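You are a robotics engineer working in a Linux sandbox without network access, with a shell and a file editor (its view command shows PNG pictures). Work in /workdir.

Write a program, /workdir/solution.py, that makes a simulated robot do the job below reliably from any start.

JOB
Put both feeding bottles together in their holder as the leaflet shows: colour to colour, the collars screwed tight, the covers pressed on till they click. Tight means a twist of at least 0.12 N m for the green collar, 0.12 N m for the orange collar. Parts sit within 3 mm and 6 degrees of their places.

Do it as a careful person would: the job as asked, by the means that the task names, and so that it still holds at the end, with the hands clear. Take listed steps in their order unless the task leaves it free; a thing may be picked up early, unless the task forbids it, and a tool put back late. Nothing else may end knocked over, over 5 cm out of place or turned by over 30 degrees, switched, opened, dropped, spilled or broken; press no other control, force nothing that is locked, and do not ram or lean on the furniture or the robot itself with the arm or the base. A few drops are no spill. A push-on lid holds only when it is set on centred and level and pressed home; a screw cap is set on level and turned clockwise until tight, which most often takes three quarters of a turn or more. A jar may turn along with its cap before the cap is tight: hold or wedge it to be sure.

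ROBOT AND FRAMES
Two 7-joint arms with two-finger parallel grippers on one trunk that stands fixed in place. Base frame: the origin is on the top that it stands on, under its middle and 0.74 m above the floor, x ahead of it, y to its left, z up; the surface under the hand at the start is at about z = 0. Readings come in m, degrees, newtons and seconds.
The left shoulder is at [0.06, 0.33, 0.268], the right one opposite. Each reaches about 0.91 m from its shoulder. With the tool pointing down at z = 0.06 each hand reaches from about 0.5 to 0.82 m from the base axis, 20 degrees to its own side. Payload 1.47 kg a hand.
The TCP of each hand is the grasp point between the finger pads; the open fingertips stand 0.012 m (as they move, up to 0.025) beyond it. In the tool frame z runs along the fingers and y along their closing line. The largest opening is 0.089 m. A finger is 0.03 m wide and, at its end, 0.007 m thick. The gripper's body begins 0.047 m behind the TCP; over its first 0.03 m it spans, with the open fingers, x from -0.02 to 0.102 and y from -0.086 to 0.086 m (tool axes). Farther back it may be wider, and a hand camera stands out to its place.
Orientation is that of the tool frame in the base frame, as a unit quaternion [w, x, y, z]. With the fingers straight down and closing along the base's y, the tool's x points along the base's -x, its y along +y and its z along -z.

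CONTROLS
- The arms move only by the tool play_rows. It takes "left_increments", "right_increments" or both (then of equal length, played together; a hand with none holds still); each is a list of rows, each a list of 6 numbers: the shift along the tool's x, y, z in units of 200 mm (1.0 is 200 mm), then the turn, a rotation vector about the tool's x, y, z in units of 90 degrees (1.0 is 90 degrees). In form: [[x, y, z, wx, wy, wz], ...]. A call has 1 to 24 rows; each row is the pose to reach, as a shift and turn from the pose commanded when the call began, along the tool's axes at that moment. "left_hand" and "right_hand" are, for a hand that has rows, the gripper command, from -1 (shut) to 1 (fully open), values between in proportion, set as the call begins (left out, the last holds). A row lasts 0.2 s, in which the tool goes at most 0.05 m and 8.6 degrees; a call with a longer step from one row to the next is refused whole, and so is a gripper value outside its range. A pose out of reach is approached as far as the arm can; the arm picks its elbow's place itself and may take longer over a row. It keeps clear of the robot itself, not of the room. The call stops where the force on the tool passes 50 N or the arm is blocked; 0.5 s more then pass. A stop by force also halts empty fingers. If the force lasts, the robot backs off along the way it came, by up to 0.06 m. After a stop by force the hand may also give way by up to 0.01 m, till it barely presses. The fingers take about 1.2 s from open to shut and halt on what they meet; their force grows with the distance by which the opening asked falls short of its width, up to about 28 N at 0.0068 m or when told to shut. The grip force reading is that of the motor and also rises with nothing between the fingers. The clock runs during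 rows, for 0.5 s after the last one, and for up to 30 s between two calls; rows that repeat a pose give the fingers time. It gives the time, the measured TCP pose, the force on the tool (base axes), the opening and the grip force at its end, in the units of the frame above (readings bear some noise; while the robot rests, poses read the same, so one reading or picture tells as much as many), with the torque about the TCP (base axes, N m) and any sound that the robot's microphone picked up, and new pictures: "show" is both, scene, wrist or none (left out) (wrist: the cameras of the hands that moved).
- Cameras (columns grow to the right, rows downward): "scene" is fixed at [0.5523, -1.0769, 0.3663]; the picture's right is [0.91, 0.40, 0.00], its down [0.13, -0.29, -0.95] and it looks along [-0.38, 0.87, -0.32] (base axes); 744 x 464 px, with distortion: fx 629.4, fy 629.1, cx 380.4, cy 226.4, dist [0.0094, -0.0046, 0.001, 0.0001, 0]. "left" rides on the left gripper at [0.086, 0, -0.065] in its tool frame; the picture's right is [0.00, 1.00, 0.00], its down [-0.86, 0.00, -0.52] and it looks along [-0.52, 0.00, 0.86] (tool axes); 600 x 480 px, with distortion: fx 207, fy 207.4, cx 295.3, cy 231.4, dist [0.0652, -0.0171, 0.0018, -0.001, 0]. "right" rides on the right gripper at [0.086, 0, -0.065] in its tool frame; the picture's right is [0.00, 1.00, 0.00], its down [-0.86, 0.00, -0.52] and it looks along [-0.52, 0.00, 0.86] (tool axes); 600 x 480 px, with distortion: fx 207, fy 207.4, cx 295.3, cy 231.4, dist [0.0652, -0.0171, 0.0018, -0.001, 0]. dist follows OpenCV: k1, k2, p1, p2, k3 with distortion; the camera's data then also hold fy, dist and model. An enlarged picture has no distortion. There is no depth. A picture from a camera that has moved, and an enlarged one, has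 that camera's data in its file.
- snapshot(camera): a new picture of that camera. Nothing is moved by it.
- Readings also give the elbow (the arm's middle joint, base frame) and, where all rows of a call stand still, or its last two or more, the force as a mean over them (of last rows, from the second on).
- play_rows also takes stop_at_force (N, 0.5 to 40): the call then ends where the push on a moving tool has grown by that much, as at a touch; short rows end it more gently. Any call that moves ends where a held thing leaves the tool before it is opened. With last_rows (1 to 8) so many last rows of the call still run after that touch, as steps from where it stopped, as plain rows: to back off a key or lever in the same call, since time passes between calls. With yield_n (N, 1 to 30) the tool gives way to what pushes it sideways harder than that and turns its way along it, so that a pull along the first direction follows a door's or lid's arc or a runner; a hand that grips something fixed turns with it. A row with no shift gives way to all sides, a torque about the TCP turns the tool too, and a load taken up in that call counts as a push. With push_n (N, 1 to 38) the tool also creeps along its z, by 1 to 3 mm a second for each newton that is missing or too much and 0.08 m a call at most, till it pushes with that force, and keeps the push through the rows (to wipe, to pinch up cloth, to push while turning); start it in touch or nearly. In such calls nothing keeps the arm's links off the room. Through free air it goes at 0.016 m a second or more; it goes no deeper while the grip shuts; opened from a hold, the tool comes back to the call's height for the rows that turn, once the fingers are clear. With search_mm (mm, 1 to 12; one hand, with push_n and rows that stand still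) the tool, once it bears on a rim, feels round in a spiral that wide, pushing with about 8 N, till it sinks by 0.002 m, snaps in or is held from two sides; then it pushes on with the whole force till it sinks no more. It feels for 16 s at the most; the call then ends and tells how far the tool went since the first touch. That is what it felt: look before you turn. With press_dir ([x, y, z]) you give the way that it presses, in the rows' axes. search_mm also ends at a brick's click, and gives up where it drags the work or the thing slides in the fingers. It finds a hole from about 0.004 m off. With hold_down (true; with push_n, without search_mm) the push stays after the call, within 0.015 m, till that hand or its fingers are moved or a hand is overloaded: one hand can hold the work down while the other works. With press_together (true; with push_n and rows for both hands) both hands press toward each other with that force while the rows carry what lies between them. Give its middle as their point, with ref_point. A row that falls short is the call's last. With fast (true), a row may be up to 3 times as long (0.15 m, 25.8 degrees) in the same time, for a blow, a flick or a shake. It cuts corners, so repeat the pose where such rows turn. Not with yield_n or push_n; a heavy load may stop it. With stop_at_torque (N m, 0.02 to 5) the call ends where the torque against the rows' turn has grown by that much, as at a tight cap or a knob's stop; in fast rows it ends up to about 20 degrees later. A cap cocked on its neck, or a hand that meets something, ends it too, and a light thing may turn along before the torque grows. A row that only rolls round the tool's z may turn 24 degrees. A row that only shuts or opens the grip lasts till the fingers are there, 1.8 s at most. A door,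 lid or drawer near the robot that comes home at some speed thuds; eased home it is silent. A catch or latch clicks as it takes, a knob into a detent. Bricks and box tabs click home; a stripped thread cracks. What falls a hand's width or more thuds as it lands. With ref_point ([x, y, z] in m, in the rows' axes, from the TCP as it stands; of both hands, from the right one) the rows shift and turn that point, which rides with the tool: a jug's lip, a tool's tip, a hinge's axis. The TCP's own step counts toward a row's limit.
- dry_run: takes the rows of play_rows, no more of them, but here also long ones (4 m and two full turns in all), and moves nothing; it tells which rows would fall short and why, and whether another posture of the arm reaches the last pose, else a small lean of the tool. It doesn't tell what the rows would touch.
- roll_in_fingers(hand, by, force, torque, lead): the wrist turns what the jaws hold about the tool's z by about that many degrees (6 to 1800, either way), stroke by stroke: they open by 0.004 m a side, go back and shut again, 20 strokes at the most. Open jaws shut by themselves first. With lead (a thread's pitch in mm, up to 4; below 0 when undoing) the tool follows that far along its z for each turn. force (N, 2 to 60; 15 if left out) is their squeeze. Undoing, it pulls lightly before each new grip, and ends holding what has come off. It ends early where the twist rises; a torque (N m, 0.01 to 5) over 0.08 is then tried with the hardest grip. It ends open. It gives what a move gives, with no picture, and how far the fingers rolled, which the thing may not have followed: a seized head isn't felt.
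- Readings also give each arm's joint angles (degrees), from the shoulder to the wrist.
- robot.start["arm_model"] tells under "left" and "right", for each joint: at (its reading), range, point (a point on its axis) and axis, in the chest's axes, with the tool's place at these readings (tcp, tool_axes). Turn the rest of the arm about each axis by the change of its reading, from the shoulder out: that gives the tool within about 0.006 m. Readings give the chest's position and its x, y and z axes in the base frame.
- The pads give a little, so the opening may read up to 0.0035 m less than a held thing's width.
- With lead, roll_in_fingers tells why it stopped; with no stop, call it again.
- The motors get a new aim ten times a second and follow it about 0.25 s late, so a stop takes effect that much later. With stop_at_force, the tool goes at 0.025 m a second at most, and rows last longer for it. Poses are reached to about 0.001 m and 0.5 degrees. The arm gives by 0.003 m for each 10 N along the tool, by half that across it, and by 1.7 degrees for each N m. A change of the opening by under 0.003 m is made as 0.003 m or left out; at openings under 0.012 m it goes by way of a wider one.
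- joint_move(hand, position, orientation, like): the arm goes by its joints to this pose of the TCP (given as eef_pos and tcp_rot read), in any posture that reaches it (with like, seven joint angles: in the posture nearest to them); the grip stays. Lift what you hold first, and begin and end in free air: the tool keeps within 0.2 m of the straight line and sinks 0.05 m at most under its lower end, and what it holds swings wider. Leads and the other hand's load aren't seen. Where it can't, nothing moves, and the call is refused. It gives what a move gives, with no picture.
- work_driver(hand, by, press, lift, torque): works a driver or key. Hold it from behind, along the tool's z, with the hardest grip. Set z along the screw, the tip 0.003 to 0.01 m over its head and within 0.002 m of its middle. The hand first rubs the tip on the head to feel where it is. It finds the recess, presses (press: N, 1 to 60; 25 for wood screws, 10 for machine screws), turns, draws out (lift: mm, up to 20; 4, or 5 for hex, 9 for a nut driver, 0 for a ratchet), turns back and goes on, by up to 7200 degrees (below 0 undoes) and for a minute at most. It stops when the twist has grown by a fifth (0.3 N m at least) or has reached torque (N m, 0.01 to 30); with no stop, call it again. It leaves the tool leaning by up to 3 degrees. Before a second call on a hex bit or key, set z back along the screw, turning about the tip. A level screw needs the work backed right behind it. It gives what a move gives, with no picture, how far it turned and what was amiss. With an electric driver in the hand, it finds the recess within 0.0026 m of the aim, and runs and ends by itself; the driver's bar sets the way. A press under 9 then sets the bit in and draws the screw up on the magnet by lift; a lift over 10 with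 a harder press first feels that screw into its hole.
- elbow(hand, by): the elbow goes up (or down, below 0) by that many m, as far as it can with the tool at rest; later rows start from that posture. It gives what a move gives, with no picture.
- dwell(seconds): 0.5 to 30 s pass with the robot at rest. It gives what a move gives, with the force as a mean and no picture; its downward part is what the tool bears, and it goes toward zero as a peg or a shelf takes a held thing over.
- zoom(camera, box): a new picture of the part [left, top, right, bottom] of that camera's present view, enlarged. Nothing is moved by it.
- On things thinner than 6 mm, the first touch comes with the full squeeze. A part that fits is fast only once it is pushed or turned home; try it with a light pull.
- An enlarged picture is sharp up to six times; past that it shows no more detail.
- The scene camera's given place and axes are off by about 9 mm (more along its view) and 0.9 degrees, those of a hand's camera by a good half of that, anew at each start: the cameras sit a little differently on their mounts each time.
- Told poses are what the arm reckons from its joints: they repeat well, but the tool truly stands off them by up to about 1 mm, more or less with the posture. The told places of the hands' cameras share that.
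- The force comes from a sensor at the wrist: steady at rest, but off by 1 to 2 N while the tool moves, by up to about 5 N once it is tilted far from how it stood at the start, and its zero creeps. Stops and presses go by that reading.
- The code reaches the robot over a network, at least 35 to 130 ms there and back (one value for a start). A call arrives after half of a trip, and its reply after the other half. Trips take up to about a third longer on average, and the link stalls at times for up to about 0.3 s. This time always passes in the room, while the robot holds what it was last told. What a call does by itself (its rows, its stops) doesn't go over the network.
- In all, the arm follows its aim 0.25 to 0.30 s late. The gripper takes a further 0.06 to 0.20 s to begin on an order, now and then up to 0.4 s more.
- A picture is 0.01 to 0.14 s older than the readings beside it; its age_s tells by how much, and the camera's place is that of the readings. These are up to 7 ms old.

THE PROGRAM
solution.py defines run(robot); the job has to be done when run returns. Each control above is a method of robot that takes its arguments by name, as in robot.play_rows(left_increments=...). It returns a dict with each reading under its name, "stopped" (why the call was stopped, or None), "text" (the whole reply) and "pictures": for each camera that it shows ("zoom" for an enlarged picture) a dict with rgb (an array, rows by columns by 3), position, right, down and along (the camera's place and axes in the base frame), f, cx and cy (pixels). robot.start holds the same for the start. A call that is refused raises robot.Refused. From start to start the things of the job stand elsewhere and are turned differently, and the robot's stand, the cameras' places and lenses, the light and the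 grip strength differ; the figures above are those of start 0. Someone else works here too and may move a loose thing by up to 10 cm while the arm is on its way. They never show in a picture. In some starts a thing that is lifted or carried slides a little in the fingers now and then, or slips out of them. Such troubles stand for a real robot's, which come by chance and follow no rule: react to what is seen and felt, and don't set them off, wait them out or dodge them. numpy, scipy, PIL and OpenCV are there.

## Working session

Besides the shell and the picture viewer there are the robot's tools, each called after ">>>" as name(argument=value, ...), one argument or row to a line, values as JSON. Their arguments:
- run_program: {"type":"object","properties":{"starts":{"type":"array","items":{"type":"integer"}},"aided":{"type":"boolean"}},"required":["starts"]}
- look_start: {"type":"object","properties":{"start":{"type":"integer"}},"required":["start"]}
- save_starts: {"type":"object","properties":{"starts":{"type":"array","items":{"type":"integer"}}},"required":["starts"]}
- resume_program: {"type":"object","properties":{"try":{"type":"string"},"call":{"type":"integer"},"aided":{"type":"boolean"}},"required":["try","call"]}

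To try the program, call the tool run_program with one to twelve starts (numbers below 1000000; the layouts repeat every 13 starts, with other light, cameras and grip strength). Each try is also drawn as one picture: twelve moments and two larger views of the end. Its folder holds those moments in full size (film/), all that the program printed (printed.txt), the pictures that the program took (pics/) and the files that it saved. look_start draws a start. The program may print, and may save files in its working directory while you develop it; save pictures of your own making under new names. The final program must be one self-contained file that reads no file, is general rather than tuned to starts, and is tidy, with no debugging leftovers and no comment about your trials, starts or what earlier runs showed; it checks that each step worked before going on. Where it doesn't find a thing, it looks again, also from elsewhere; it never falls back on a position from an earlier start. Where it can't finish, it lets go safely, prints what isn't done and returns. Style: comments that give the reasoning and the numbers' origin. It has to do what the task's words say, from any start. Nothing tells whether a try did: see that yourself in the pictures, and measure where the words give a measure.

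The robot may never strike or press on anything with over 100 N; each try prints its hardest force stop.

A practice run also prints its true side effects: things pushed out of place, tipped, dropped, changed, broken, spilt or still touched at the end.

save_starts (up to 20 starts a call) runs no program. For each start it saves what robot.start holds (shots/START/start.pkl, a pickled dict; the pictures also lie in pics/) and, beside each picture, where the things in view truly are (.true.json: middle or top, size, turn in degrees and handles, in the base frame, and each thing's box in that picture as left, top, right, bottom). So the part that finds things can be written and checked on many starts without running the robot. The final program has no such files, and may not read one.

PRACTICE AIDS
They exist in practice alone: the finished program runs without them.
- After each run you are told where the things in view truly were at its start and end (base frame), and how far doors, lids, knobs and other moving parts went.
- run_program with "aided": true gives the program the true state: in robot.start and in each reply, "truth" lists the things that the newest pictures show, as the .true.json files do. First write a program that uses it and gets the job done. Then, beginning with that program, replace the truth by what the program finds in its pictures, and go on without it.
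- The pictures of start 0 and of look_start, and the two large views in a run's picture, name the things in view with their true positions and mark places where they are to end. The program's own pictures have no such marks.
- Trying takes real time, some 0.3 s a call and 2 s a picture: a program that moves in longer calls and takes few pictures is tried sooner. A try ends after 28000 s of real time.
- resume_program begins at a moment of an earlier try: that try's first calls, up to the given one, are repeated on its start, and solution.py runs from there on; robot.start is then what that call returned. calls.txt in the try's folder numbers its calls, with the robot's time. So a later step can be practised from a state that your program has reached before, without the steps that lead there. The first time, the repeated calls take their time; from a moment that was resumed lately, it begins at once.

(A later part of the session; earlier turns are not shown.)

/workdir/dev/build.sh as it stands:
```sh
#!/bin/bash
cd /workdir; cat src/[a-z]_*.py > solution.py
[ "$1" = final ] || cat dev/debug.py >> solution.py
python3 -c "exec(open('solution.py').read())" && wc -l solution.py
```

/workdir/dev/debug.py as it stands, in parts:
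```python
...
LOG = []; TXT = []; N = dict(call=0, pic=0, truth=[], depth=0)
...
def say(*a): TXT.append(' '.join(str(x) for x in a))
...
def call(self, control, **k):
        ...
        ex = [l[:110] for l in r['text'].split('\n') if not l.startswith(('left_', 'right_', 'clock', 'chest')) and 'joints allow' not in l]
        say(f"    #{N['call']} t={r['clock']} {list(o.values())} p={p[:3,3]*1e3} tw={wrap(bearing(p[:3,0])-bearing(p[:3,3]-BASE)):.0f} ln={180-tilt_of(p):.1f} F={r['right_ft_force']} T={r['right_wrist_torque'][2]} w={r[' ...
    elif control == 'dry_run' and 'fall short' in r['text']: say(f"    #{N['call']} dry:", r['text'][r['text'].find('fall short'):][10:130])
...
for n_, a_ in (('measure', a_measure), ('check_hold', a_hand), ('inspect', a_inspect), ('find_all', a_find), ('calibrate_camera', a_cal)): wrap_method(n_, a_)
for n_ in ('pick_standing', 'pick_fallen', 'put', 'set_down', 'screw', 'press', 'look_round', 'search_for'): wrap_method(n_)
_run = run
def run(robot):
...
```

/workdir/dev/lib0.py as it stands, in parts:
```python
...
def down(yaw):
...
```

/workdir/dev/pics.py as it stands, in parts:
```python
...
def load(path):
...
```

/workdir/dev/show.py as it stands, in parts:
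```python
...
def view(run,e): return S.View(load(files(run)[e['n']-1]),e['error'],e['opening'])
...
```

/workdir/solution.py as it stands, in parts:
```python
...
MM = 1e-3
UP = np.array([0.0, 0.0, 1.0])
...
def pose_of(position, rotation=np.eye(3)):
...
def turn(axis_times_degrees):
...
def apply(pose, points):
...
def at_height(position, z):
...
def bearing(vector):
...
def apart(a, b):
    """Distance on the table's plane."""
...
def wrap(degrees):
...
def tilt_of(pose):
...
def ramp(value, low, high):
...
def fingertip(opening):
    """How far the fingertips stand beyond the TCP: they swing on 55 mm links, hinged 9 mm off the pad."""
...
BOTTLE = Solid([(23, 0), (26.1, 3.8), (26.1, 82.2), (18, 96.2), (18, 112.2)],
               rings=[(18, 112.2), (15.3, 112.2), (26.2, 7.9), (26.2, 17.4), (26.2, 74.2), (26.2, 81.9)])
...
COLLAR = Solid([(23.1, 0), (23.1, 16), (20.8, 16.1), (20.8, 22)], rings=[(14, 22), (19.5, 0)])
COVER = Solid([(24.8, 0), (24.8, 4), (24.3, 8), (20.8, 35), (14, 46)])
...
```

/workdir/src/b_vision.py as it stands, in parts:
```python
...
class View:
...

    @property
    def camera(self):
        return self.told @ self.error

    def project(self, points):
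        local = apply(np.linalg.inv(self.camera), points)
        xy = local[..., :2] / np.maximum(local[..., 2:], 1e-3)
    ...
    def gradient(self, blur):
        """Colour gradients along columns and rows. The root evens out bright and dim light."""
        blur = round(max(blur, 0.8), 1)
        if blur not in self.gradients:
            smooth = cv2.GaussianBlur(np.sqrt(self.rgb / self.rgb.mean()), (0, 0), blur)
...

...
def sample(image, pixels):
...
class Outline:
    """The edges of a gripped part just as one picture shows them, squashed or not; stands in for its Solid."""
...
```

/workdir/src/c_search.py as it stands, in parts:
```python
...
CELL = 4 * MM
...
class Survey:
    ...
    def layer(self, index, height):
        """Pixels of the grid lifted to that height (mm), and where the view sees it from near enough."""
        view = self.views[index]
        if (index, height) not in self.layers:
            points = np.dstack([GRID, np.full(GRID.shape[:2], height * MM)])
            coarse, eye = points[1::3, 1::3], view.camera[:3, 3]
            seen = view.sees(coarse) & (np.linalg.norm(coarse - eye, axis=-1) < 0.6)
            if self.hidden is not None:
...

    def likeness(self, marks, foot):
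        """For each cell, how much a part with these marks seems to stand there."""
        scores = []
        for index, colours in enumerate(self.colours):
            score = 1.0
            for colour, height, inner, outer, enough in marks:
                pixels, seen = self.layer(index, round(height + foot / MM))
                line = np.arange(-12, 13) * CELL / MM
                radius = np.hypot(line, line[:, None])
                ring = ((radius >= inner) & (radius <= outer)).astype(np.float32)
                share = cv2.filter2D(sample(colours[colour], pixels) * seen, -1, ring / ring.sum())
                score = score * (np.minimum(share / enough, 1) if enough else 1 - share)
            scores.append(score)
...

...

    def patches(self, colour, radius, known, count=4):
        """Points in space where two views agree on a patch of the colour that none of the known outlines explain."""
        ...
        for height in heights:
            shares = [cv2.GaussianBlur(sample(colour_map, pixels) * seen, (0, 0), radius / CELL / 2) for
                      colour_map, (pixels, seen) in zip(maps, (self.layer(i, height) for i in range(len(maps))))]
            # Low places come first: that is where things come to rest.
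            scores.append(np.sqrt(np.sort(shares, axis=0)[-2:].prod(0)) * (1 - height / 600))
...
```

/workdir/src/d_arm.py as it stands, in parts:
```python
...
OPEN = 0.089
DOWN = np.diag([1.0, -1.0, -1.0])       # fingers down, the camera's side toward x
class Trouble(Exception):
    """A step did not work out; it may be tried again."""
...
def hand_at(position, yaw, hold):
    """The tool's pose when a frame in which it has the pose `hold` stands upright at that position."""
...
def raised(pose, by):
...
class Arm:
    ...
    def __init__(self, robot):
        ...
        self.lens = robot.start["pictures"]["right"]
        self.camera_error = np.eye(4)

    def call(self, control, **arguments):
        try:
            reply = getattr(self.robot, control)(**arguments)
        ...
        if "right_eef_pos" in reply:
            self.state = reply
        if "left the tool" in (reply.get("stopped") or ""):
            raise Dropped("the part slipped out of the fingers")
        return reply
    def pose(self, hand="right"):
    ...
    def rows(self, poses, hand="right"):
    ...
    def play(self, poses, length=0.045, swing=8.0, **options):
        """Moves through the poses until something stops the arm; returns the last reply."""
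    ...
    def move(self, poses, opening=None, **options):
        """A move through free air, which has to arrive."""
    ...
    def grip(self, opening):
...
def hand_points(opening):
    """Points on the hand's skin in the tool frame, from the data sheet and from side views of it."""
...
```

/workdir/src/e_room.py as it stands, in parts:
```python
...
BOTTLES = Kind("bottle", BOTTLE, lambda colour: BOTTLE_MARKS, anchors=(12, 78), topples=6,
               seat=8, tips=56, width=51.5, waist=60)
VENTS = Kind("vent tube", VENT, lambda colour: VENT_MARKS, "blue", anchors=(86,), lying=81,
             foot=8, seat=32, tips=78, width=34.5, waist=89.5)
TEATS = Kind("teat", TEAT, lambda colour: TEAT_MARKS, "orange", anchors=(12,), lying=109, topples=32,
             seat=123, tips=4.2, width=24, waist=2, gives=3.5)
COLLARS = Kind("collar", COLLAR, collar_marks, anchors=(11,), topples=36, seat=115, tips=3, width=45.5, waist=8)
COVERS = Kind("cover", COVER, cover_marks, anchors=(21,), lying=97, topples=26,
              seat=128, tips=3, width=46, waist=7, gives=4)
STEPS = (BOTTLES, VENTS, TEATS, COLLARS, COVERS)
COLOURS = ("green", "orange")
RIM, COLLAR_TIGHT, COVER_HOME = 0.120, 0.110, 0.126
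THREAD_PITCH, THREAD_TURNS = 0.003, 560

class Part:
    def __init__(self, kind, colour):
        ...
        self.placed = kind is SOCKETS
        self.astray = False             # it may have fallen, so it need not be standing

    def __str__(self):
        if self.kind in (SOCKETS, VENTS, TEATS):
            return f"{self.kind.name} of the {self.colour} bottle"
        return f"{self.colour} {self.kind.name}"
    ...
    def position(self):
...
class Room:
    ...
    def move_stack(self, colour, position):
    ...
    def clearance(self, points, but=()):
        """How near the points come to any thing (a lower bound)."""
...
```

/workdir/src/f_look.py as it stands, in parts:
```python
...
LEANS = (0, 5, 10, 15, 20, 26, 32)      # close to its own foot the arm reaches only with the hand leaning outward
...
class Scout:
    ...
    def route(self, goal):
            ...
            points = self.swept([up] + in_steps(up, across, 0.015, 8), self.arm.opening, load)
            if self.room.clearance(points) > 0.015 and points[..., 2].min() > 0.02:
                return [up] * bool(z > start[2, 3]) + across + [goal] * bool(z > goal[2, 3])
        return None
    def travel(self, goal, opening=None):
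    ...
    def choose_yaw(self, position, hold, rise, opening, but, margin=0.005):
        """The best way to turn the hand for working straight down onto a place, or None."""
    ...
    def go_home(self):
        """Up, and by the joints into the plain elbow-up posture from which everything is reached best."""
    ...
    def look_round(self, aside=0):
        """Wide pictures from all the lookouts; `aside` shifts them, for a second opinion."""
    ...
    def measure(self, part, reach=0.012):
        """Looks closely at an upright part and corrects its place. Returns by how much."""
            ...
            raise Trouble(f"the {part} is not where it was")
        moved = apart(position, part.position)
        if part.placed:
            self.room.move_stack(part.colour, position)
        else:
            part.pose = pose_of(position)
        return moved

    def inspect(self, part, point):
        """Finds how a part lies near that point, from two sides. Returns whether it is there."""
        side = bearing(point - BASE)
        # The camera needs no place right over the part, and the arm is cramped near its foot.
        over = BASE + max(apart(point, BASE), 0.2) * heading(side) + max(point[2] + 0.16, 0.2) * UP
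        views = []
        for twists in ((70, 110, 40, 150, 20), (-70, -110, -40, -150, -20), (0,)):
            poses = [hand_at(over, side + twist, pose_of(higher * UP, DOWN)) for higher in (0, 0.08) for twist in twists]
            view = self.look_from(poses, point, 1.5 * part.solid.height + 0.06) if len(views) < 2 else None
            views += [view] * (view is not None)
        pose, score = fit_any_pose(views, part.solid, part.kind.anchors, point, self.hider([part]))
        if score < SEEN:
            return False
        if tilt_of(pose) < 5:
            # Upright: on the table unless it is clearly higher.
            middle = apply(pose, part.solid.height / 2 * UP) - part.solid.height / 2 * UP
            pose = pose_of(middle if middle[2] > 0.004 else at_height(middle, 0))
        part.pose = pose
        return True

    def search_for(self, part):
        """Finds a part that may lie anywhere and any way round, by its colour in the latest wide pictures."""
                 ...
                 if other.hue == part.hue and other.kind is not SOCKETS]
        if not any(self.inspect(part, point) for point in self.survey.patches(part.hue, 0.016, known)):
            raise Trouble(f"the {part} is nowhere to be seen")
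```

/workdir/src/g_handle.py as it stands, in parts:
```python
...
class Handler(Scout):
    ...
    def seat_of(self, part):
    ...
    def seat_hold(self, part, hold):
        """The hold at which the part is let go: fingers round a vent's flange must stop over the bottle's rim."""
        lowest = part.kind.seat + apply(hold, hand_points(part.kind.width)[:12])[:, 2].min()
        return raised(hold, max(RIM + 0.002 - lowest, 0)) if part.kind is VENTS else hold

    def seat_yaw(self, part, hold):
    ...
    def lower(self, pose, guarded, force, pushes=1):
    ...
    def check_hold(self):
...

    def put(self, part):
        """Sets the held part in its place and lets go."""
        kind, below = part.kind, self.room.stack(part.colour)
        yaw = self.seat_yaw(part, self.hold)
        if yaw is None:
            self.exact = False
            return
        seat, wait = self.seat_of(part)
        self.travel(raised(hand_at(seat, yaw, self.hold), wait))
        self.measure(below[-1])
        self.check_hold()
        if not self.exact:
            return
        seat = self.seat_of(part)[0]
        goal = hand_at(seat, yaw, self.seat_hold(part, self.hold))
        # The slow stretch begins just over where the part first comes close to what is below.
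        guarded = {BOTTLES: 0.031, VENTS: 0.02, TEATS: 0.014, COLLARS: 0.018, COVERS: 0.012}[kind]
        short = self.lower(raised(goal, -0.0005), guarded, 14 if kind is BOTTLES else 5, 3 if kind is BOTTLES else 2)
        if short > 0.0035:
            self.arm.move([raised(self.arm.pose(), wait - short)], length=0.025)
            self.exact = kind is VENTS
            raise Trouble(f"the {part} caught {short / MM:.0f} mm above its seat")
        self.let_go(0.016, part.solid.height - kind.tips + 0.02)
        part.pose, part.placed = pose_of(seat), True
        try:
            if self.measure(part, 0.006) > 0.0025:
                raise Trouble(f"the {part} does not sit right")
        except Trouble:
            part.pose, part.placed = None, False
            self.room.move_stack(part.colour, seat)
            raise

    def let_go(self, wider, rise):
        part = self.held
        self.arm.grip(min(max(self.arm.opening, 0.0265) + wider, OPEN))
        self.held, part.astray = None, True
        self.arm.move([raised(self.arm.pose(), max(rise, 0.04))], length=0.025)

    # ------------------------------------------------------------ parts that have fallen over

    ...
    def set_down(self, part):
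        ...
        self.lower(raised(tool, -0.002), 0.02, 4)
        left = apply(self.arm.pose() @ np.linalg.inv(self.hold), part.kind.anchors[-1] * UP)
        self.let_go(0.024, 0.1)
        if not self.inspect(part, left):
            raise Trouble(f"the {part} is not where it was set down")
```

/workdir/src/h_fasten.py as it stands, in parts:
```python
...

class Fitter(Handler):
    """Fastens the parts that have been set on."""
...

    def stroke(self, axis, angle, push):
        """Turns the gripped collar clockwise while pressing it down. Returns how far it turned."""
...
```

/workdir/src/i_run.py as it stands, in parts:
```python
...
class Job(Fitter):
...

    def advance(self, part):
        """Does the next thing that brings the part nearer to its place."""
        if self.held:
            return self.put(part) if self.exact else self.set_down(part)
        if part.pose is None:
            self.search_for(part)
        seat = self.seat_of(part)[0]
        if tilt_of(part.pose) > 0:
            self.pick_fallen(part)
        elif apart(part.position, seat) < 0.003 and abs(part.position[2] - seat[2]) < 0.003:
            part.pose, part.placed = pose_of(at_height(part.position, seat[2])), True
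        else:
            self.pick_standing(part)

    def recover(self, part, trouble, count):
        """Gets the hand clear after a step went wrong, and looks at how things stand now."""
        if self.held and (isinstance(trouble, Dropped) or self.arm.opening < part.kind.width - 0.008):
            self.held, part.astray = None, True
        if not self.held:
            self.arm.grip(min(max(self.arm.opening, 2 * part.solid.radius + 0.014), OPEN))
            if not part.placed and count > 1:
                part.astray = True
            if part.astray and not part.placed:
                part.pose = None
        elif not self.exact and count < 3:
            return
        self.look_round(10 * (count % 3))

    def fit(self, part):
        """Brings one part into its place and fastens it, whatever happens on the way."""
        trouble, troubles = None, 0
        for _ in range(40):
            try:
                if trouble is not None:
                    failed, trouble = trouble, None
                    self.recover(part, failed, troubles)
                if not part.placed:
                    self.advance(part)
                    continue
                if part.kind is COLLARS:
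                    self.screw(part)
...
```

```bash
cd /workdir; python3 - <<'EOF'
import re
def sub(path, old, new):
    s = open(path).read(); assert s.count(old) == 1, (path, old[:60], s.count(old)); open(path, 'w').write(s.replace(old, new))

sub('src/b_vision.py', """        blur = round(max(blur, 0.8), 1)
""", """        blur = 0.8 * 1.35 ** round(np.log(max(blur / 0.8, 1)) / np.log(1.35))      # few sizes, to save memory
""")
sub('src/c_search.py', """        if (index, height) not in self.layers:
""", """        if (index, height) not in self.layers:
            if len(self.layers) > 30:
                self.layers.clear()
""")
sub('src/c_search.py', """    def likeness(self, marks, foot):
        \"\"\"For each cell, how much a part with these marks seems to stand there.\"\"\"
        scores = []
        for index, colours in enumerate(self.colours):
            score = 1.0
            for colour, height, inner, outer, enough in marks:
                pixels, seen = self.layer(index, round(height + foot / MM))
                line = np.arange(-12, 13) * CELL / MM
                radius = np.hypot(line, line[:, None])
                ring = ((radius >= inner) & (radius <= outer)).astype(np.float32)
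                share = cv2.filter2D(sample(colours[colour], pixels) * seen, -1, ring / ring.sum())
""", """    def share(self, index, colour_map, height, inner, outer):
        \"\"\"How much of a ring round each cell has the colour in that view. Lengths are in mm.\"\"\"
        pixels, seen = self.layer(index, round(height))
        line = np.arange(-15, 16) * CELL / MM
        radius = np.hypot(line, line[:, None])
        ring = ((radius >= inner) & (radius <= outer)).astype(np.float32)
        return cv2.filter2D(sample(colour_map, pixels) * seen, -1, ring / ring.sum()).clip(0, 1)

    def likeness(self, marks, foot):
        \"\"\"For each cell, how much a part with these marks seems to stand there.\"\"\"
        scores = []
        for index, colours in enumerate(self.colours):
            score = 1.0
            for colour, height, inner, outer, enough in marks:
                share = self.share(index, colours[colour], height + foot / MM, inner, outer)
""")
sub('src/c_search.py', """    def patches(self, colour, radius, known, count=4):""", """    def patches(self, colour, known, count=4):""")
sub('src/c_search.py', """            shares = [cv2.GaussianBlur(sample(colour_map, pixels) * seen, (0, 0), radius / CELL / 2) for
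                      colour_map, (pixels, seen) in zip(maps, (self.layer(i, height) for i in range(len(maps))))]
""", """            # A colour that goes on far round the patch is the floor's or the leaflet's.
            shares = [self.share(index, colour_map, height, 0, 14)
                      * ramp(self.share(index, colour_map, height, 46, 60), 0.3, 0.15)
                      for index, colour_map in enumerate(maps)]
""")
sub('src/d_arm.py', """        self.camera_error = np.eye(4)

""", """        self.camera_error = np.eye(4)
        self.clicks = 0         # how many the microphone has picked up

""")
sub('src/d_arm.py', """            self.state = reply
""", """            self.state = reply
        self.clicks += any(word in str(reply.get("heard")) for word in ("snap", "click"))
""")
sub('src/e_room.py', """        self.astray = False             # it may have fallen, so it need not be standing
""", """        self.astray = False             # it may have fallen, so it need not be standing
        self.left_at = None             # where the hand let go of it, until it has been seen there
        self.turned = 0                 # how far a collar has been screwed on
        self.fastened = False
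""")
sub('src/e_room.py', """    @property
    def hue(self):""", """    @property
    def done(self):
        return self.fastened if self.kind in (COLLARS, COVERS) else self.placed

    @property
    def hue(self):""")
sub('src/e_room.py', "THREAD_PITCH, THREAD_TURNS = 0.003, 560", "THREAD_PITCH, THREAD_TURNS = 0.003, 540")
sub('src/f_look.py', """            if self.room.clearance(points) > 0.015 and points[..., 2].min() > 0.02:
""", """            # Even where nothing is known to stand, someone may have put a bottle by now.
            lowest = BOTTLE.height + 0.008 if self.held and apart(start[:3, 3], goal[:3, 3]) > 0.03 else 0.02
            if self.room.clearance(points) > 0.015 and points[..., 2].min() > lowest:
""")
sub('src/f_look.py', """        moved = apart(position, part.position)
        if part.placed:
            self.room.move_stack(part.colour, position)
        else:
            part.pose = pose_of(position)
        return moved
""", """        moved = apart(position, part.position)
        if part.placed:
            self.room.move_stack(part.colour, position)
        else:
            part.pose = pose_of(position)
        return moved

    def check_stack(self, colour):
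        \"\"\"Looks closely at the top of a stack. If that seems to have shifted, the bottle must have gone with it.\"\"\"
        stack = self.room.stack(colour)
        top, before = stack[-1], stack[-1].position.copy()
        try:
            if self.measure(top) < 0.0025 or len(stack) <= 2:
                return
            found = top.position.copy()
        except Trouble:
            if len(stack) <= 2:
                raise
            found = None
        self.room.move_stack(colour, before)
        self.measure(stack[1])
        if found is None or apart(found, stack[1].position) > 0.0025:
            top.left_at = apply(top.pose, top.kind.anchors[-1] * UP)
            top.pose, top.placed, top.astray = None, False, True
            raise Trouble(f"the {top} does not sit right")
""")
sub('src/f_look.py', """        if not any(self.inspect(part, point) for point in self.survey.patches(part.hue, 0.016, known)):
            raise Trouble(f"the {part} is nowhere to be seen")
""", """        # On its own stack it is hard to make out from afar, so that place is always looked at too.
        seat = at_height(self.room.stack(part.colour)[0].position, part.kind.seat + part.kind.anchors[-1])
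        if not any(self.inspect(part, point) for point in self.survey.patches(part.hue, known) + [seat]):
            raise Trouble(f"the {part} is nowhere to be seen")
""")
s = open('src/g_handle.py').read()
a, b = s.index('    def put(self, part):'), s.index('    # ------------------------------------------------------------ parts that have fallen over')
s = s[:a] + '''    def put(self, part):
        """Sets the held part in its place and lets go."""
        kind = part.kind
        yaw = self.seat_yaw(part, self.hold)
        if yaw is None:
            self.exact = False
            return
        seat, wait = self.seat_of(part)
        self.travel(raised(hand_at(seat, yaw, self.hold), wait))
        self.check_stack(part.colour)
        self.check_hold()
        if not self.exact:
            return
        seat = self.seat_of(part)[0]
        goal = hand_at(seat, yaw, self.seat_hold(part, self.hold))
        # The slow stretch begins just over where the part first comes close to what is below.
        guarded = {BOTTLES: 0.031, VENTS: 0.02, TEATS: 0.009, COLLARS: 0.018, COVERS: 0.012}[kind]
        short = self.lower(raised(goal, -0.0005), guarded, *{BOTTLES: (14, 3), TEATS: (4, 1)}.get(kind, (5, 2)))
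        # Drawn back, a teat that has caught on the vent tube's boss would pull the tube out.
        if short > 0.0035 and kind is not TEATS:
            self.arm.move([raised(self.arm.pose(), wait - short)], length=0.025)
            self.exact = kind is VENTS
            raise Trouble(f"the {part} caught {short / MM:.0f} mm above its seat")
        self.let_go(0.016, part.solid.height - kind.tips + 0.02)
        part.pose, part.placed, part.turned = pose_of(seat), True, 0
        self.check_stack(part.colour)
        part.left_at = None

    def let_go(self, wider, rise):
        part = self.held
        part.left_at = apply(self.arm.pose() @ np.linalg.inv(self.hold), part.kind.anchors[-1] * UP)
        self.arm.grip(min(max(self.arm.opening, 0.0265) + wider, OPEN))
        self.held, part.astray = None, True
        self.arm.move([raised(self.arm.pose(), max(rise, 0.04))], length=0.025)

''' + s[b:]
open('src/g_handle.py', 'w').write(s)
sub('src/g_handle.py', """        \"\"\"The hold at which the part is let go: fingers round a vent's flange must stop over the bottle's rim.\"\"\"
        lowest = part.kind.seat + apply(hold, hand_points(part.kind.width)[:12])[:, 2].min()
        return raised(hold, max(RIM + 0.002 - lowest, 0)) if part.kind is VENTS else hold
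""", """        \"\"\"The hold at which the part is let go, counted from its seat.\"\"\"
        if part.kind is VENTS:
            # Fingers round the flange must stop over the bottle's rim.
            lowest = part.kind.seat + apply(hold, hand_points(part.kind.width)[:12])[:, 2].min()
            return raised(hold, max(RIM + 0.002 - lowest, 0))
        # A squeezed teat binds on the 10 mm boss of the vent tube; let go, it springs round and slides down.
        return raised(hold, 0.006) if part.kind is TEATS else hold
""")
sub('src/g_handle.py', """        left = apply(self.arm.pose() @ np.linalg.inv(self.hold), part.kind.anchors[-1] * UP)
        self.let_go(0.024, 0.1)
        if not self.inspect(part, left):
            raise Trouble(f"the {part} is not where it was set down")
""", """        self.let_go(0.024, 0.1)
""")
s = open('src/h_fasten.py').read()
a = s.index('    def stroke(self, axis, angle, push):')
s = s[:a] + '''    def stroke(self, axis, angle, push, opening):
        """Grips the collar, turns it clockwise while pressing it down, and lets go. Returns angle and twist."""
        self.arm.grip(0)
        start = self.arm.pose()
        about, count = pose_of(at_height(axis, 0)), min(int(np.ceil(angle / (8 if angle > 45 else 4))), 22)
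        poses = [about @ pose_of(np.zeros(3), turn(-angle * i / count * UP)) @ np.linalg.inv(about) @ start
                 for i in range(1, count + 1)]
        # Still rows come first, so that the push has built up when the turn begins.
        reply = self.arm.call("play_rows", right_increments=self.arm.rows([start] * min(24 - count, 6) + poses),
                              push_n=push, press_dir=(-start[2, :3]).tolist(), stop_at_torque=MOST_TWIST)
        turned, loaded = -wrap(bearing(self.arm.pose()[:3, 0]) - bearing(start[:3, 0])), self.twist(axis)
        self.arm.grip(opening)
        # After a stop the arm slackens at once, so the reading no longer shows the twist.
        return turned, MOST_TWIST if "torque grew" in (reply["stopped"] or "") else loaded - self.twist(axis)

    def screw(self, collar):
        """Only friction in the socket holds the bottle: 0.012 to 0.016 N m for each newton that presses it down."""
        opening = 2 * COLLAR.radius + 0.014
        hold, first, last = self.choose_sweep(collar, opening)
        self.travel(raised(hand_at(collar.position, first, hold), 0.06), opening)
        self.check_stack(collar.colour)
        if self.lower(hand_at(collar.position, first, hold), 0.03, 6) > 0.002:
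            raise Trouble(f"the fingers met something at the {collar}")
        # 7 N holds the bottle against the free thread's 0.03 N m; the last strokes need more.
        for push in [7] * 24 + [14, 17, 20, 14, 20]:
            left = THREAD_TURNS + 10 - collar.turned
            if push == 7 and left < 5:
                continue
            turned, twist = self.stroke(collar.position, min(first - last, left if push == 7 else 40), push, opening)
            collar.turned += turned
            foot = max(COLLARS.seat - THREAD_PITCH * collar.turned / 360, COLLAR_TIGHT)
            collar.pose = pose_of(at_height(collar.position, foot))
            if twist > TIGHT:
                break
            # The arm gave by 0.3 mm a newton, and its aim is still that much too deep.
            now, place = bearing(self.arm.pose()[:3, 0]), collar.position + 0.0003 * push * UP
            yaws = np.linspace(now, now + wrap(first - now), int(abs(wrap(first - now)) / 15) + 2)[1:]
            stopped = self.arm.play([hand_at(place, yaw, hold) for yaw in yaws], 0.07, 16, fast=True)["stopped"]
            if stopped:
                raise Trouble(stopped)
        self.arm.play([raised(self.arm.pose(), 0.065)], length=0.03)
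        if twist <= TIGHT:
            raise Trouble(f"the {collar} does not get tight")
        collar.pose = pose_of(at_height(collar.position, COLLAR_TIGHT))
        self.check_stack(collar.colour)
        collar.fastened = True

    def press(self, cover):
        """Presses on the cover's flat top with the shut fingertips: a grip on its sides would slide."""
        but = self.room.stack(cover.colour)
        for lean in LEANS:
            # A leaning hand touches with the fingertips' low corner.
            corner = pose_of([-0.013 * bool(lean), 0, -fingertip(0)])
            hold = pose_of(COVER.height * UP, turn([0, lean, 0]) @ DOWN) @ corner
            yaw = self.choose_yaw(cover.position, hold, 0.04, 0, but)
            if yaw is not None:
                break
        else:
            raise Trouble(f"no way to press the {cover}")
        self.travel(raised(hand_at(cover.position, yaw, hold), 0.04), 0)
        self.check_stack(cover.colour)
        clicks = self.arm.clicks
        self.lower(raised(hand_at(cover.position, yaw, hold), -0.001), 0.008, 4)
        self.arm.call("play_rows", right_increments=[[0] * 6] * 12, push_n=30,
                      press_dir=(-self.arm.pose()[2, :3]).tolist())
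        self.arm.play([raised(self.arm.pose(), 0.055)], length=0.02)
        if self.arm.clicks == clicks:
            raise Trouble(f"the {cover} did not click")
        cover.pose, cover.fastened = pose_of(at_height(cover.position, COVER_HOME)), True
        self.check_stack(cover.colour)
'''
s = s.replace('''class Fitter(Handler):''', '''TIGHT = 0.16            # N m: the 0.12 asked for, and a margin for the sensor
MOST_TWIST = 0.3        # a stroke ends here, to spare the thread


class Fitter(Handler):''')
open('src/h_fasten.py', 'w').write(s)
s = open('src/i_run.py').read()
a = s.index('    def advance(self, part):')
s = s[:a] + '''    def advance(self, part):
        """Does the next thing that brings the part nearer to being done."""
        if self.held:
            return self.put(part) if self.held is part and self.exact else self.set_down(self.held)
        if part.placed:
            return self.screw(part) if part.kind is COLLARS else self.press(part)
        if part.left_at is not None:
            point, part.left_at = part.left_at, None
            if not self.inspect(part, point):
                raise Trouble(f"the {part} is not where it was let go")
        if part.pose is None:
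            self.search_for(part)
        seat = self.seat_of(part)[0]
        if tilt_of(part.pose) > 0:
            self.pick_fallen(part)
        elif apart(part.position, seat) < 0.003 and abs(part.position[2] - seat[2]) < 0.003:
            part.pose, part.placed = pose_of(at_height(part.position, seat[2])), True
        else:
            self.pick_standing(part)

    def recover(self, part, trouble, count):
        """Gets the hand clear after a step went wrong, and looks at how things stand now."""
        if self.held and (isinstance(trouble, Dropped) or self.arm.opening < self.held.kind.width - 0.008):
            self.held.astray, self.held = True, None
        if not self.held:
            self.arm.grip(min(max(self.arm.opening, 2 * part.solid.radius + 0.014), OPEN))
            if not part.placed and count > 1:
                part.astray = True
            if part.astray and not part.placed:
                part.pose = None
        elif not self.exact and count < 3:
            return
        if part.left_at is None:
            self.look_round(10 * (count % 3))

    def due(self, colours):
        """The first part in the leaflet's order that is not done, or None."""
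        parts = (self.room.parts[kind, colour] for kind in STEPS for colour in colours)
        return next((part for part in parts if not part.done), None)

    def work(self):
        colours, troubles, trouble = list(COLOURS), {}, None
        for _ in range(200):
            part = self.due(colours)
            if part is None:
                break
            try:
                if trouble is not None:
                    failed, trouble = trouble, None
                    self.recover(part, failed, troubles.get(part, 0))
                else:
                    self.advance(part)
            except Trouble as new:
                trouble, troubles[part] = new, troubles.get(part, 0) + 1
                if troubles[part] > 10:
                    print(f"Giving up on the {part}: {trouble}.")
                    colours.remove(part.colour)


def run(robot):
    job = Job(robot)
    job.prepare()
    job.work()
    job.go_home()
'''
open('src/i_run.py', 'w').write(s)

# debug wrapper: trouble cap, saved states, resume
s = open('dev/debug.py').read()
a = s.index('_run = run')
s = s[:a] + '''class Stop(BaseException): pass
STATES = {}
def dump_state(job):
    return dict(parts={(k.name, c): {a: b for a, b in vars(p).items() if a not in ('kind', 'solid')} for (k, c), p in job.room.parts.items()},
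                leaflet=job.room.leaflet, pegs=job.room.pegs, error=job.arm.camera_error, lens={a: b for a, b in job.arm.lens.items() if a != 'rgb'},
                held=job.held and (job.held.kind.name, job.held.colour), hold=job.hold, exact=job.exact, outline=job.outline and dict(vars(job.outline)))
def load_state(robot, path, call):
    st = pickle.loads(pickle.load(open(path + '/states.pkl', 'rb'))[call]); lens = dict(st['lens'], rgb=np.zeros((480, 600, 3), np.uint8))
    robot.start.setdefault('pictures', {}).setdefault('right', lens)
    job = Job(robot); job.arm.lens = lens; job.arm.camera_error = st['error']; job.room.leaflet = st['leaflet']; job.room.pegs = st['pegs']
    for (k, c), p in job.room.parts.items():
        vars(p).update(st['parts'][k.name, c])
        if st['held'] == (k.name, c): job.held = p
    job.hold, job.exact = st['hold'], st['exact']
    if st['outline']: job.outline = Outline.__new__(Outline); vars(job.outline).update(st['outline'])
    if 'right_eef_pos' not in robot.start: job.arm.call('dwell', seconds=0.5)
    return job
_adv = Job.advance
def advance(self, part):
    STATES[N['call']] = pickle.dumps(dump_state(self)); flush()
    if sum('TROUBLE' in l for l in TXT) > DEV.get('troubles', 4): raise Stop('troubles')
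    if DEV.get('until') and DEV['until'](self, part): raise Stop('until')
    if DEV.get('hook') and DEV['hook'](self, part): return
    return _adv(self, part)
Job.advance = advance
_rec = Job.recover
def recover(self, part, trouble, count):
    if not getattr(trouble, 'said', 0): say('  TROUBLE', trouble)
    if sum('TROUBLE' in l for l in TXT) > DEV.get('troubles', 4): raise Stop('troubles')
    return _rec(self, part, trouble, count)
Job.recover = recover
_stroke = Job.stroke
def stroke(self, *a):
    r = _stroke(self, *a); say(f"  stroke push={a[2]} turned={r[0]:.0f} twist={r[1]:.3f}"); N['twist'] = N.get('twist', []) + [round(r[1], 2)] * (r[1] > 0.12); return r
Job.stroke = stroke
def flush():
    open('log.txt', 'w').write('\\n'.join(TXT) + '\\n'); pickle.dump(LOG, open('log.pkl', 'wb')); pickle.dump(STATES, open('states.pkl', 'wb'))
_run = run
def run(robot):
    import resource
    t0 = time.process_time()
    try:
        if DEV.get('resume'):
            N['call'] = DEV['resume'][1]; job = load_state(robot, '/workdir/runs/' + DEV['resume'][0], DEV['resume'][1])
            if DEV.get('survey'): job.look_round()
            job.work()
        else: _run(robot)
    except (Exception, Stop) as e:
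        say(traceback.format_exc()[-900:]); print('EXC', repr(e)[:200])
    tr = [l.replace('the ', '').replace(' of ', ' ') for l in TXT if 'TROUBLE' in l]
    print(f"calls {N['call']} pics {N['pic']} cpu {time.process_time()-t0:.0f}s {resource.getrusage(0).ru_maxrss>>10}MB twists {[float(t) for t in N.get('twist', [])]} troubles:", [l[10:80] for l in tr][:8])
    flush()
DEV = {}
'''
s = s.replace("for n_ in ('pick_standing', 'pick_fallen', 'put',", "for n_ in ('pick_standing', 'pick_fallen', 'put',")
s = s.replace("{r['right_grip_force']}\", ex or '')", "{r['right_grip_force']}\", ex or '', r.get('heard') or '')")
open('dev/debug.py', 'w').write(s)
open('dev/build.sh', 'w').write('''#!/bin/bash
cd /workdir; cat src/[a-z]_*.py > solution.py
if [ "$1" != final ]; then cat dev/debug.py >> solution.py; [ -n "$1" ] && echo "DEV.update($1)" >> solution.py; fi
python3 -c "exec(open('solution.py').read())" && wc -l solution.py
''')
EOF
dev/build.sh "troubles=3"
```

```text
1716 solution.py
```

>>> run_program(
  starts=[40,42,44,46],
  aided=true,
)

```text
start 40: the program ran to its end; ended at 190 s after 194 calls; force stops 0; side effects: none; picture: runs/020_start40/film.png
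truly, at the start (base frame, m): bottle holder middle [0.248, -0.311, 0.017], turned -31.0 degrees; green feeding bottle middle [0.279, -0.12, 0.056], turned -61.0 degrees; vent tube middle [0.372, -0.203, 0.059], turned -57.0 degrees; teat middle [0.111, -0.173, 0.021], turned -55.0 degrees; orange feeding bottle middle [0.437, -0.434, 0.056], turned -44.0 degrees; vent tube middle [0.411, -0.261, 0.059], turned -57.0 degrees; teat middle [0.247, -0.487, 0.021], turned -78.0 degrees; green collar middle [0.017, -0.119, 0.011], turned 68.0 degrees; green teat cover middle [0.173, -0.112, 0.023], turned 51.0 degrees; orange collar middle [0.355, -0.527, 0.011], turned 43.0 degrees; orange teat cover middle [0.534, -0.492, 0.023], turned 82.0 degrees; feeding bottle leaflet middle [0.458, -0.049, 0.133], turned -47.0 degrees; drying stand middle [0.391, -0.232, 0.022], turned -57.0 degrees
truly, at the end (base frame, m): bottle holder middle [0.248, -0.311, 0.017], turned -32.0 degrees; green feeding bottle middle [0.2, -0.281, 0.064], turned -72.0 degrees; vent tube middle [0.201, -0.281, 0.083], turned -13.0 degrees; teat middle [0.201, -0.281, 0.144], turned -111.0 degrees; orange feeding bottle middle [0.295, -0.338, 0.064], turned -31.0 degrees; vent tube middle [0.295, -0.339, 0.083], turned -74.0 degrees; teat middle [0.295, -0.339, 0.144], turned -38.0 degrees; green collar middle [0.2, -0.281, 0.125], turned -105.0 degrees; green teat cover middle [0.173, -0.112, 0.023], turned 51.0 degrees; orange collar middle [0.355, -0.527, 0.011], turned 43.0 degrees; orange teat cover middle [0.534, -0.492, 0.023], turned 82.0 degrees; drying stand middle [0.391, -0.232, 0.022], turned -57.0 degrees; feeding bottle leaflet middle [0.458, -0.049, 0.133], turned -47.0 degrees
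EXC TypeError("can't multiply sequence by non-int of type 'numpy.bool'")
calls 194 pics 54 cpu 22s 482MB twists [] troubles: []

start 42: the program ran to its end; ended at 255 s after 251 calls; force stops 0; side effects: none; picture: runs/020_start42/film.png
truly, at the start (base frame, m): bottle holder middle [0.221, -0.289, 0.017], turned -42.0 degrees; green feeding bottle middle [0.283, -0.13, 0.056], turned -53.0 degrees; vent tube middle [0.338, -0.194, 0.059], turned -56.0 degrees; teat middle [0.141, -0.13, 0.021], turned -14.0 degrees; orange feeding bottle middle [0.463, -0.355, 0.056], turned -83.0 degrees; vent tube middle [0.377, -0.252, 0.059], turned -56.0 degrees; teat middle [0.292, -0.52, 0.021], turned -25.0 degrees; green teat cover middle [0.163, -0.049, 0.023], turned 46.0 degrees; orange collar middle [0.387, -0.59, 0.011], turned 32.0 degrees; orange teat cover middle [0.477, -0.511, 0.023], turned 69.0 degrees; feeding bottle leaflet middle [0.54, -0.14, 0.133], turned -51.0 degrees; drying stand middle [0.358, -0.223, 0.022], turned -56.0 degrees
truly, at the end (base frame, m): bottle holder middle [0.222, -0.289, 0.017], turned -42.0 degrees; green feeding bottle middle [0.182, -0.252, 0.064], turned -17.0 degrees; vent tube middle [0.181, -0.252, 0.083], turned -3.0 degrees; teat middle [0.181, -0.252, 0.144], turned -48.0 degrees; orange feeding bottle middle [0.263, -0.326, 0.064], turned -74.0 degrees; vent tube middle [0.264, -0.327, 0.083], turned -72.0 degrees; teat middle [0.263, -0.327, 0.144], turned 18.0 degrees; green collar middle [0.182, -0.252, 0.125], turned -165.0 degrees; green teat cover middle [0.163, -0.049, 0.023], turned 46.0 degrees; orange collar middle [0.387, -0.59, 0.011], turned 32.0 degrees; orange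 teat cover middle [0.477, -0.511, 0.023], turned 69.0 degrees; drying stand middle [0.357, -0.223, 0.022], turned -56.0 degrees; feeding bottle leaflet middle [0.54, -0.14, 0.133], turned -51.0 degrees
EXC TypeError("can't multiply sequence by non-int of type 'numpy.bool'")
calls 251 pics 68 cpu 45s 491MB twists [] troubles: ['part slipped out fingers']

start 44: the program ran to its end; ended at 201 s after 211 calls; force stops 0; side effects: none; picture: runs/020_start44/film.png
truly, at the start (base frame, m): bottle holder middle [0.248, -0.306, 0.017], turned -65.0 degrees; green feeding bottle middle [0.251, -0.084, 0.056], turned -33.0 degrees; vent tube middle [0.33, -0.141, 0.059], turned -50.0 degrees; teat middle [0.083, -0.212, 0.021], turned -45.0 degrees; orange feeding bottle middle [0.447, -0.278, 0.056], turned -53.0 degrees; vent tube middle [0.375, -0.195, 0.059], turned -50.0 degrees; teat middle [0.34, -0.504, 0.021], turned -45.0 degrees; green teat cover middle [0.141, -0.051, 0.023], turned 18.0 degrees; orange collar middle [0.447, -0.424, 0.011], turned 44.0 degrees; orange teat cover middle [0.519, -0.502, 0.023], turned 57.0 degrees; feeding bottle leaflet middle [0.429, -0.022, 0.133], turned -45.0 degrees; drying stand middle [0.353, -0.168, 0.022], turned -50.0 degrees
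truly, at the end (base frame, m): bottle holder middle [0.248, -0.307, 0.017], turned -65.0 degrees; green feeding bottle middle [0.226, -0.257, 0.064], turned -33.0 degrees; vent tube middle [0.225, -0.257, 0.083], turned -12.0 degrees; teat middle [0.225, -0.257, 0.144], turned -105.0 degrees; orange feeding bottle middle [0.272, -0.357, 0.064], turned -68.0 degrees; vent tube middle [0.272, -0.358, 0.083], turned -88.0 degrees; teat middle [0.272, -0.358, 0.144], turned -24.0 degrees; green collar middle [0.226, -0.257, 0.125], turned 86.0 degrees; green teat cover middle [0.141, -0.051, 0.023], turned 18.0 degrees; orange collar middle [0.447, -0.424, 0.011], turned 44.0 degrees; orange teat cover middle [0.519, -0.502, 0.023], turned 57.0 degrees; drying stand middle [0.353, -0.168, 0.022], turned -51.0 degrees; feeding bottle leaflet middle [0.429, -0.022, 0.133], turned -45.0 degrees
EXC TypeError("can't multiply sequence by non-int of type 'numpy.bool'")
calls 211 pics 54 cpu 23s 476MB twists [] troubles: []

start 46: the program ran to its end; ended at 211 s after 195 calls; force stops 0; side effects: wj bottle green is still touched; picture: runs/020_start46/film.png
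truly, at the start (base frame, m): bottle holder middle [0.217, -0.294, 0.017], turned -34.0 degrees; green feeding bottle middle [0.19, -0.08, 0.056], turned -60.0 degrees; vent tube middle [0.324, -0.225, 0.059], turned -32.0 degrees; teat middle [0.111, -0.152, 0.021], turned -20.0 degrees; orange feeding bottle middle [0.399, -0.371, 0.056], turned -65.0 degrees; vent tube middle [0.384, -0.262, 0.059], turned -32.0 degrees; teat middle [0.37, -0.442, 0.021], turned -56.0 degrees; green collar middle [0.034, -0.118, 0.011], turned 45.0 degrees; green teat cover middle [0.127, -0.009, 0.023], turned 21.0 degrees; orange collar middle [0.337, -0.563, 0.011], turned 63.0 degrees; orange teat cover middle [0.489, -0.555, 0.023], turned 18.0 degrees; feeding bottle leaflet middle [0.537, -0.149, 0.133], turned -56.0 degrees; drying stand middle [0.354, -0.243, 0.022], turned -32.0 degrees
truly, at the end (base frame, m): bottle holder middle [0.218, -0.295, 0.017], turned -34.0 degrees; green feeding bottle middle [0.174, -0.263, 0.155], turned -44.0 degrees; vent tube middle [0.324, -0.225, 0.059], turned -32.0 degrees; teat middle [0.111, -0.152, 0.021], turned -20.0 degrees; orange feeding bottle middle [0.399, -0.371, 0.056], turned -65.0 degrees; vent tube middle [0.384, -0.262, 0.059], turned -32.0 degrees; teat middle [0.37, -0.442, 0.021], turned -56.0 degrees; green collar middle [0.034, -0.118, 0.011], turned 45.0 degrees; green teat cover middle [0.127, -0.009, 0.023], turned 21.0 degrees; orange collar middle [0.337, -0.563, 0.011], turned 63.0 degrees; orange teat cover middle [0.489, -0.555, 0.023], turned 18.0 degrees; drying stand middle [0.354, -0.243, 0.022], turned -32.0 degrees; feeding bottle leaflet middle [0.537, -0.149, 0.133], turned -56.0 degrees
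EXC Stop('troubles')
calls 195 pics 42 cpu 48s 480MB twists [] troubles: ['green bottle caught 20 mm above its seat', 'green bottle caught 21 mm above its seat', 'green bottle caught 21 mm above its seat', 'green bottle caught 30 mm above its seat', '(most recent call last):\n  File "solution.py", line 1709, in run\n    e']
```

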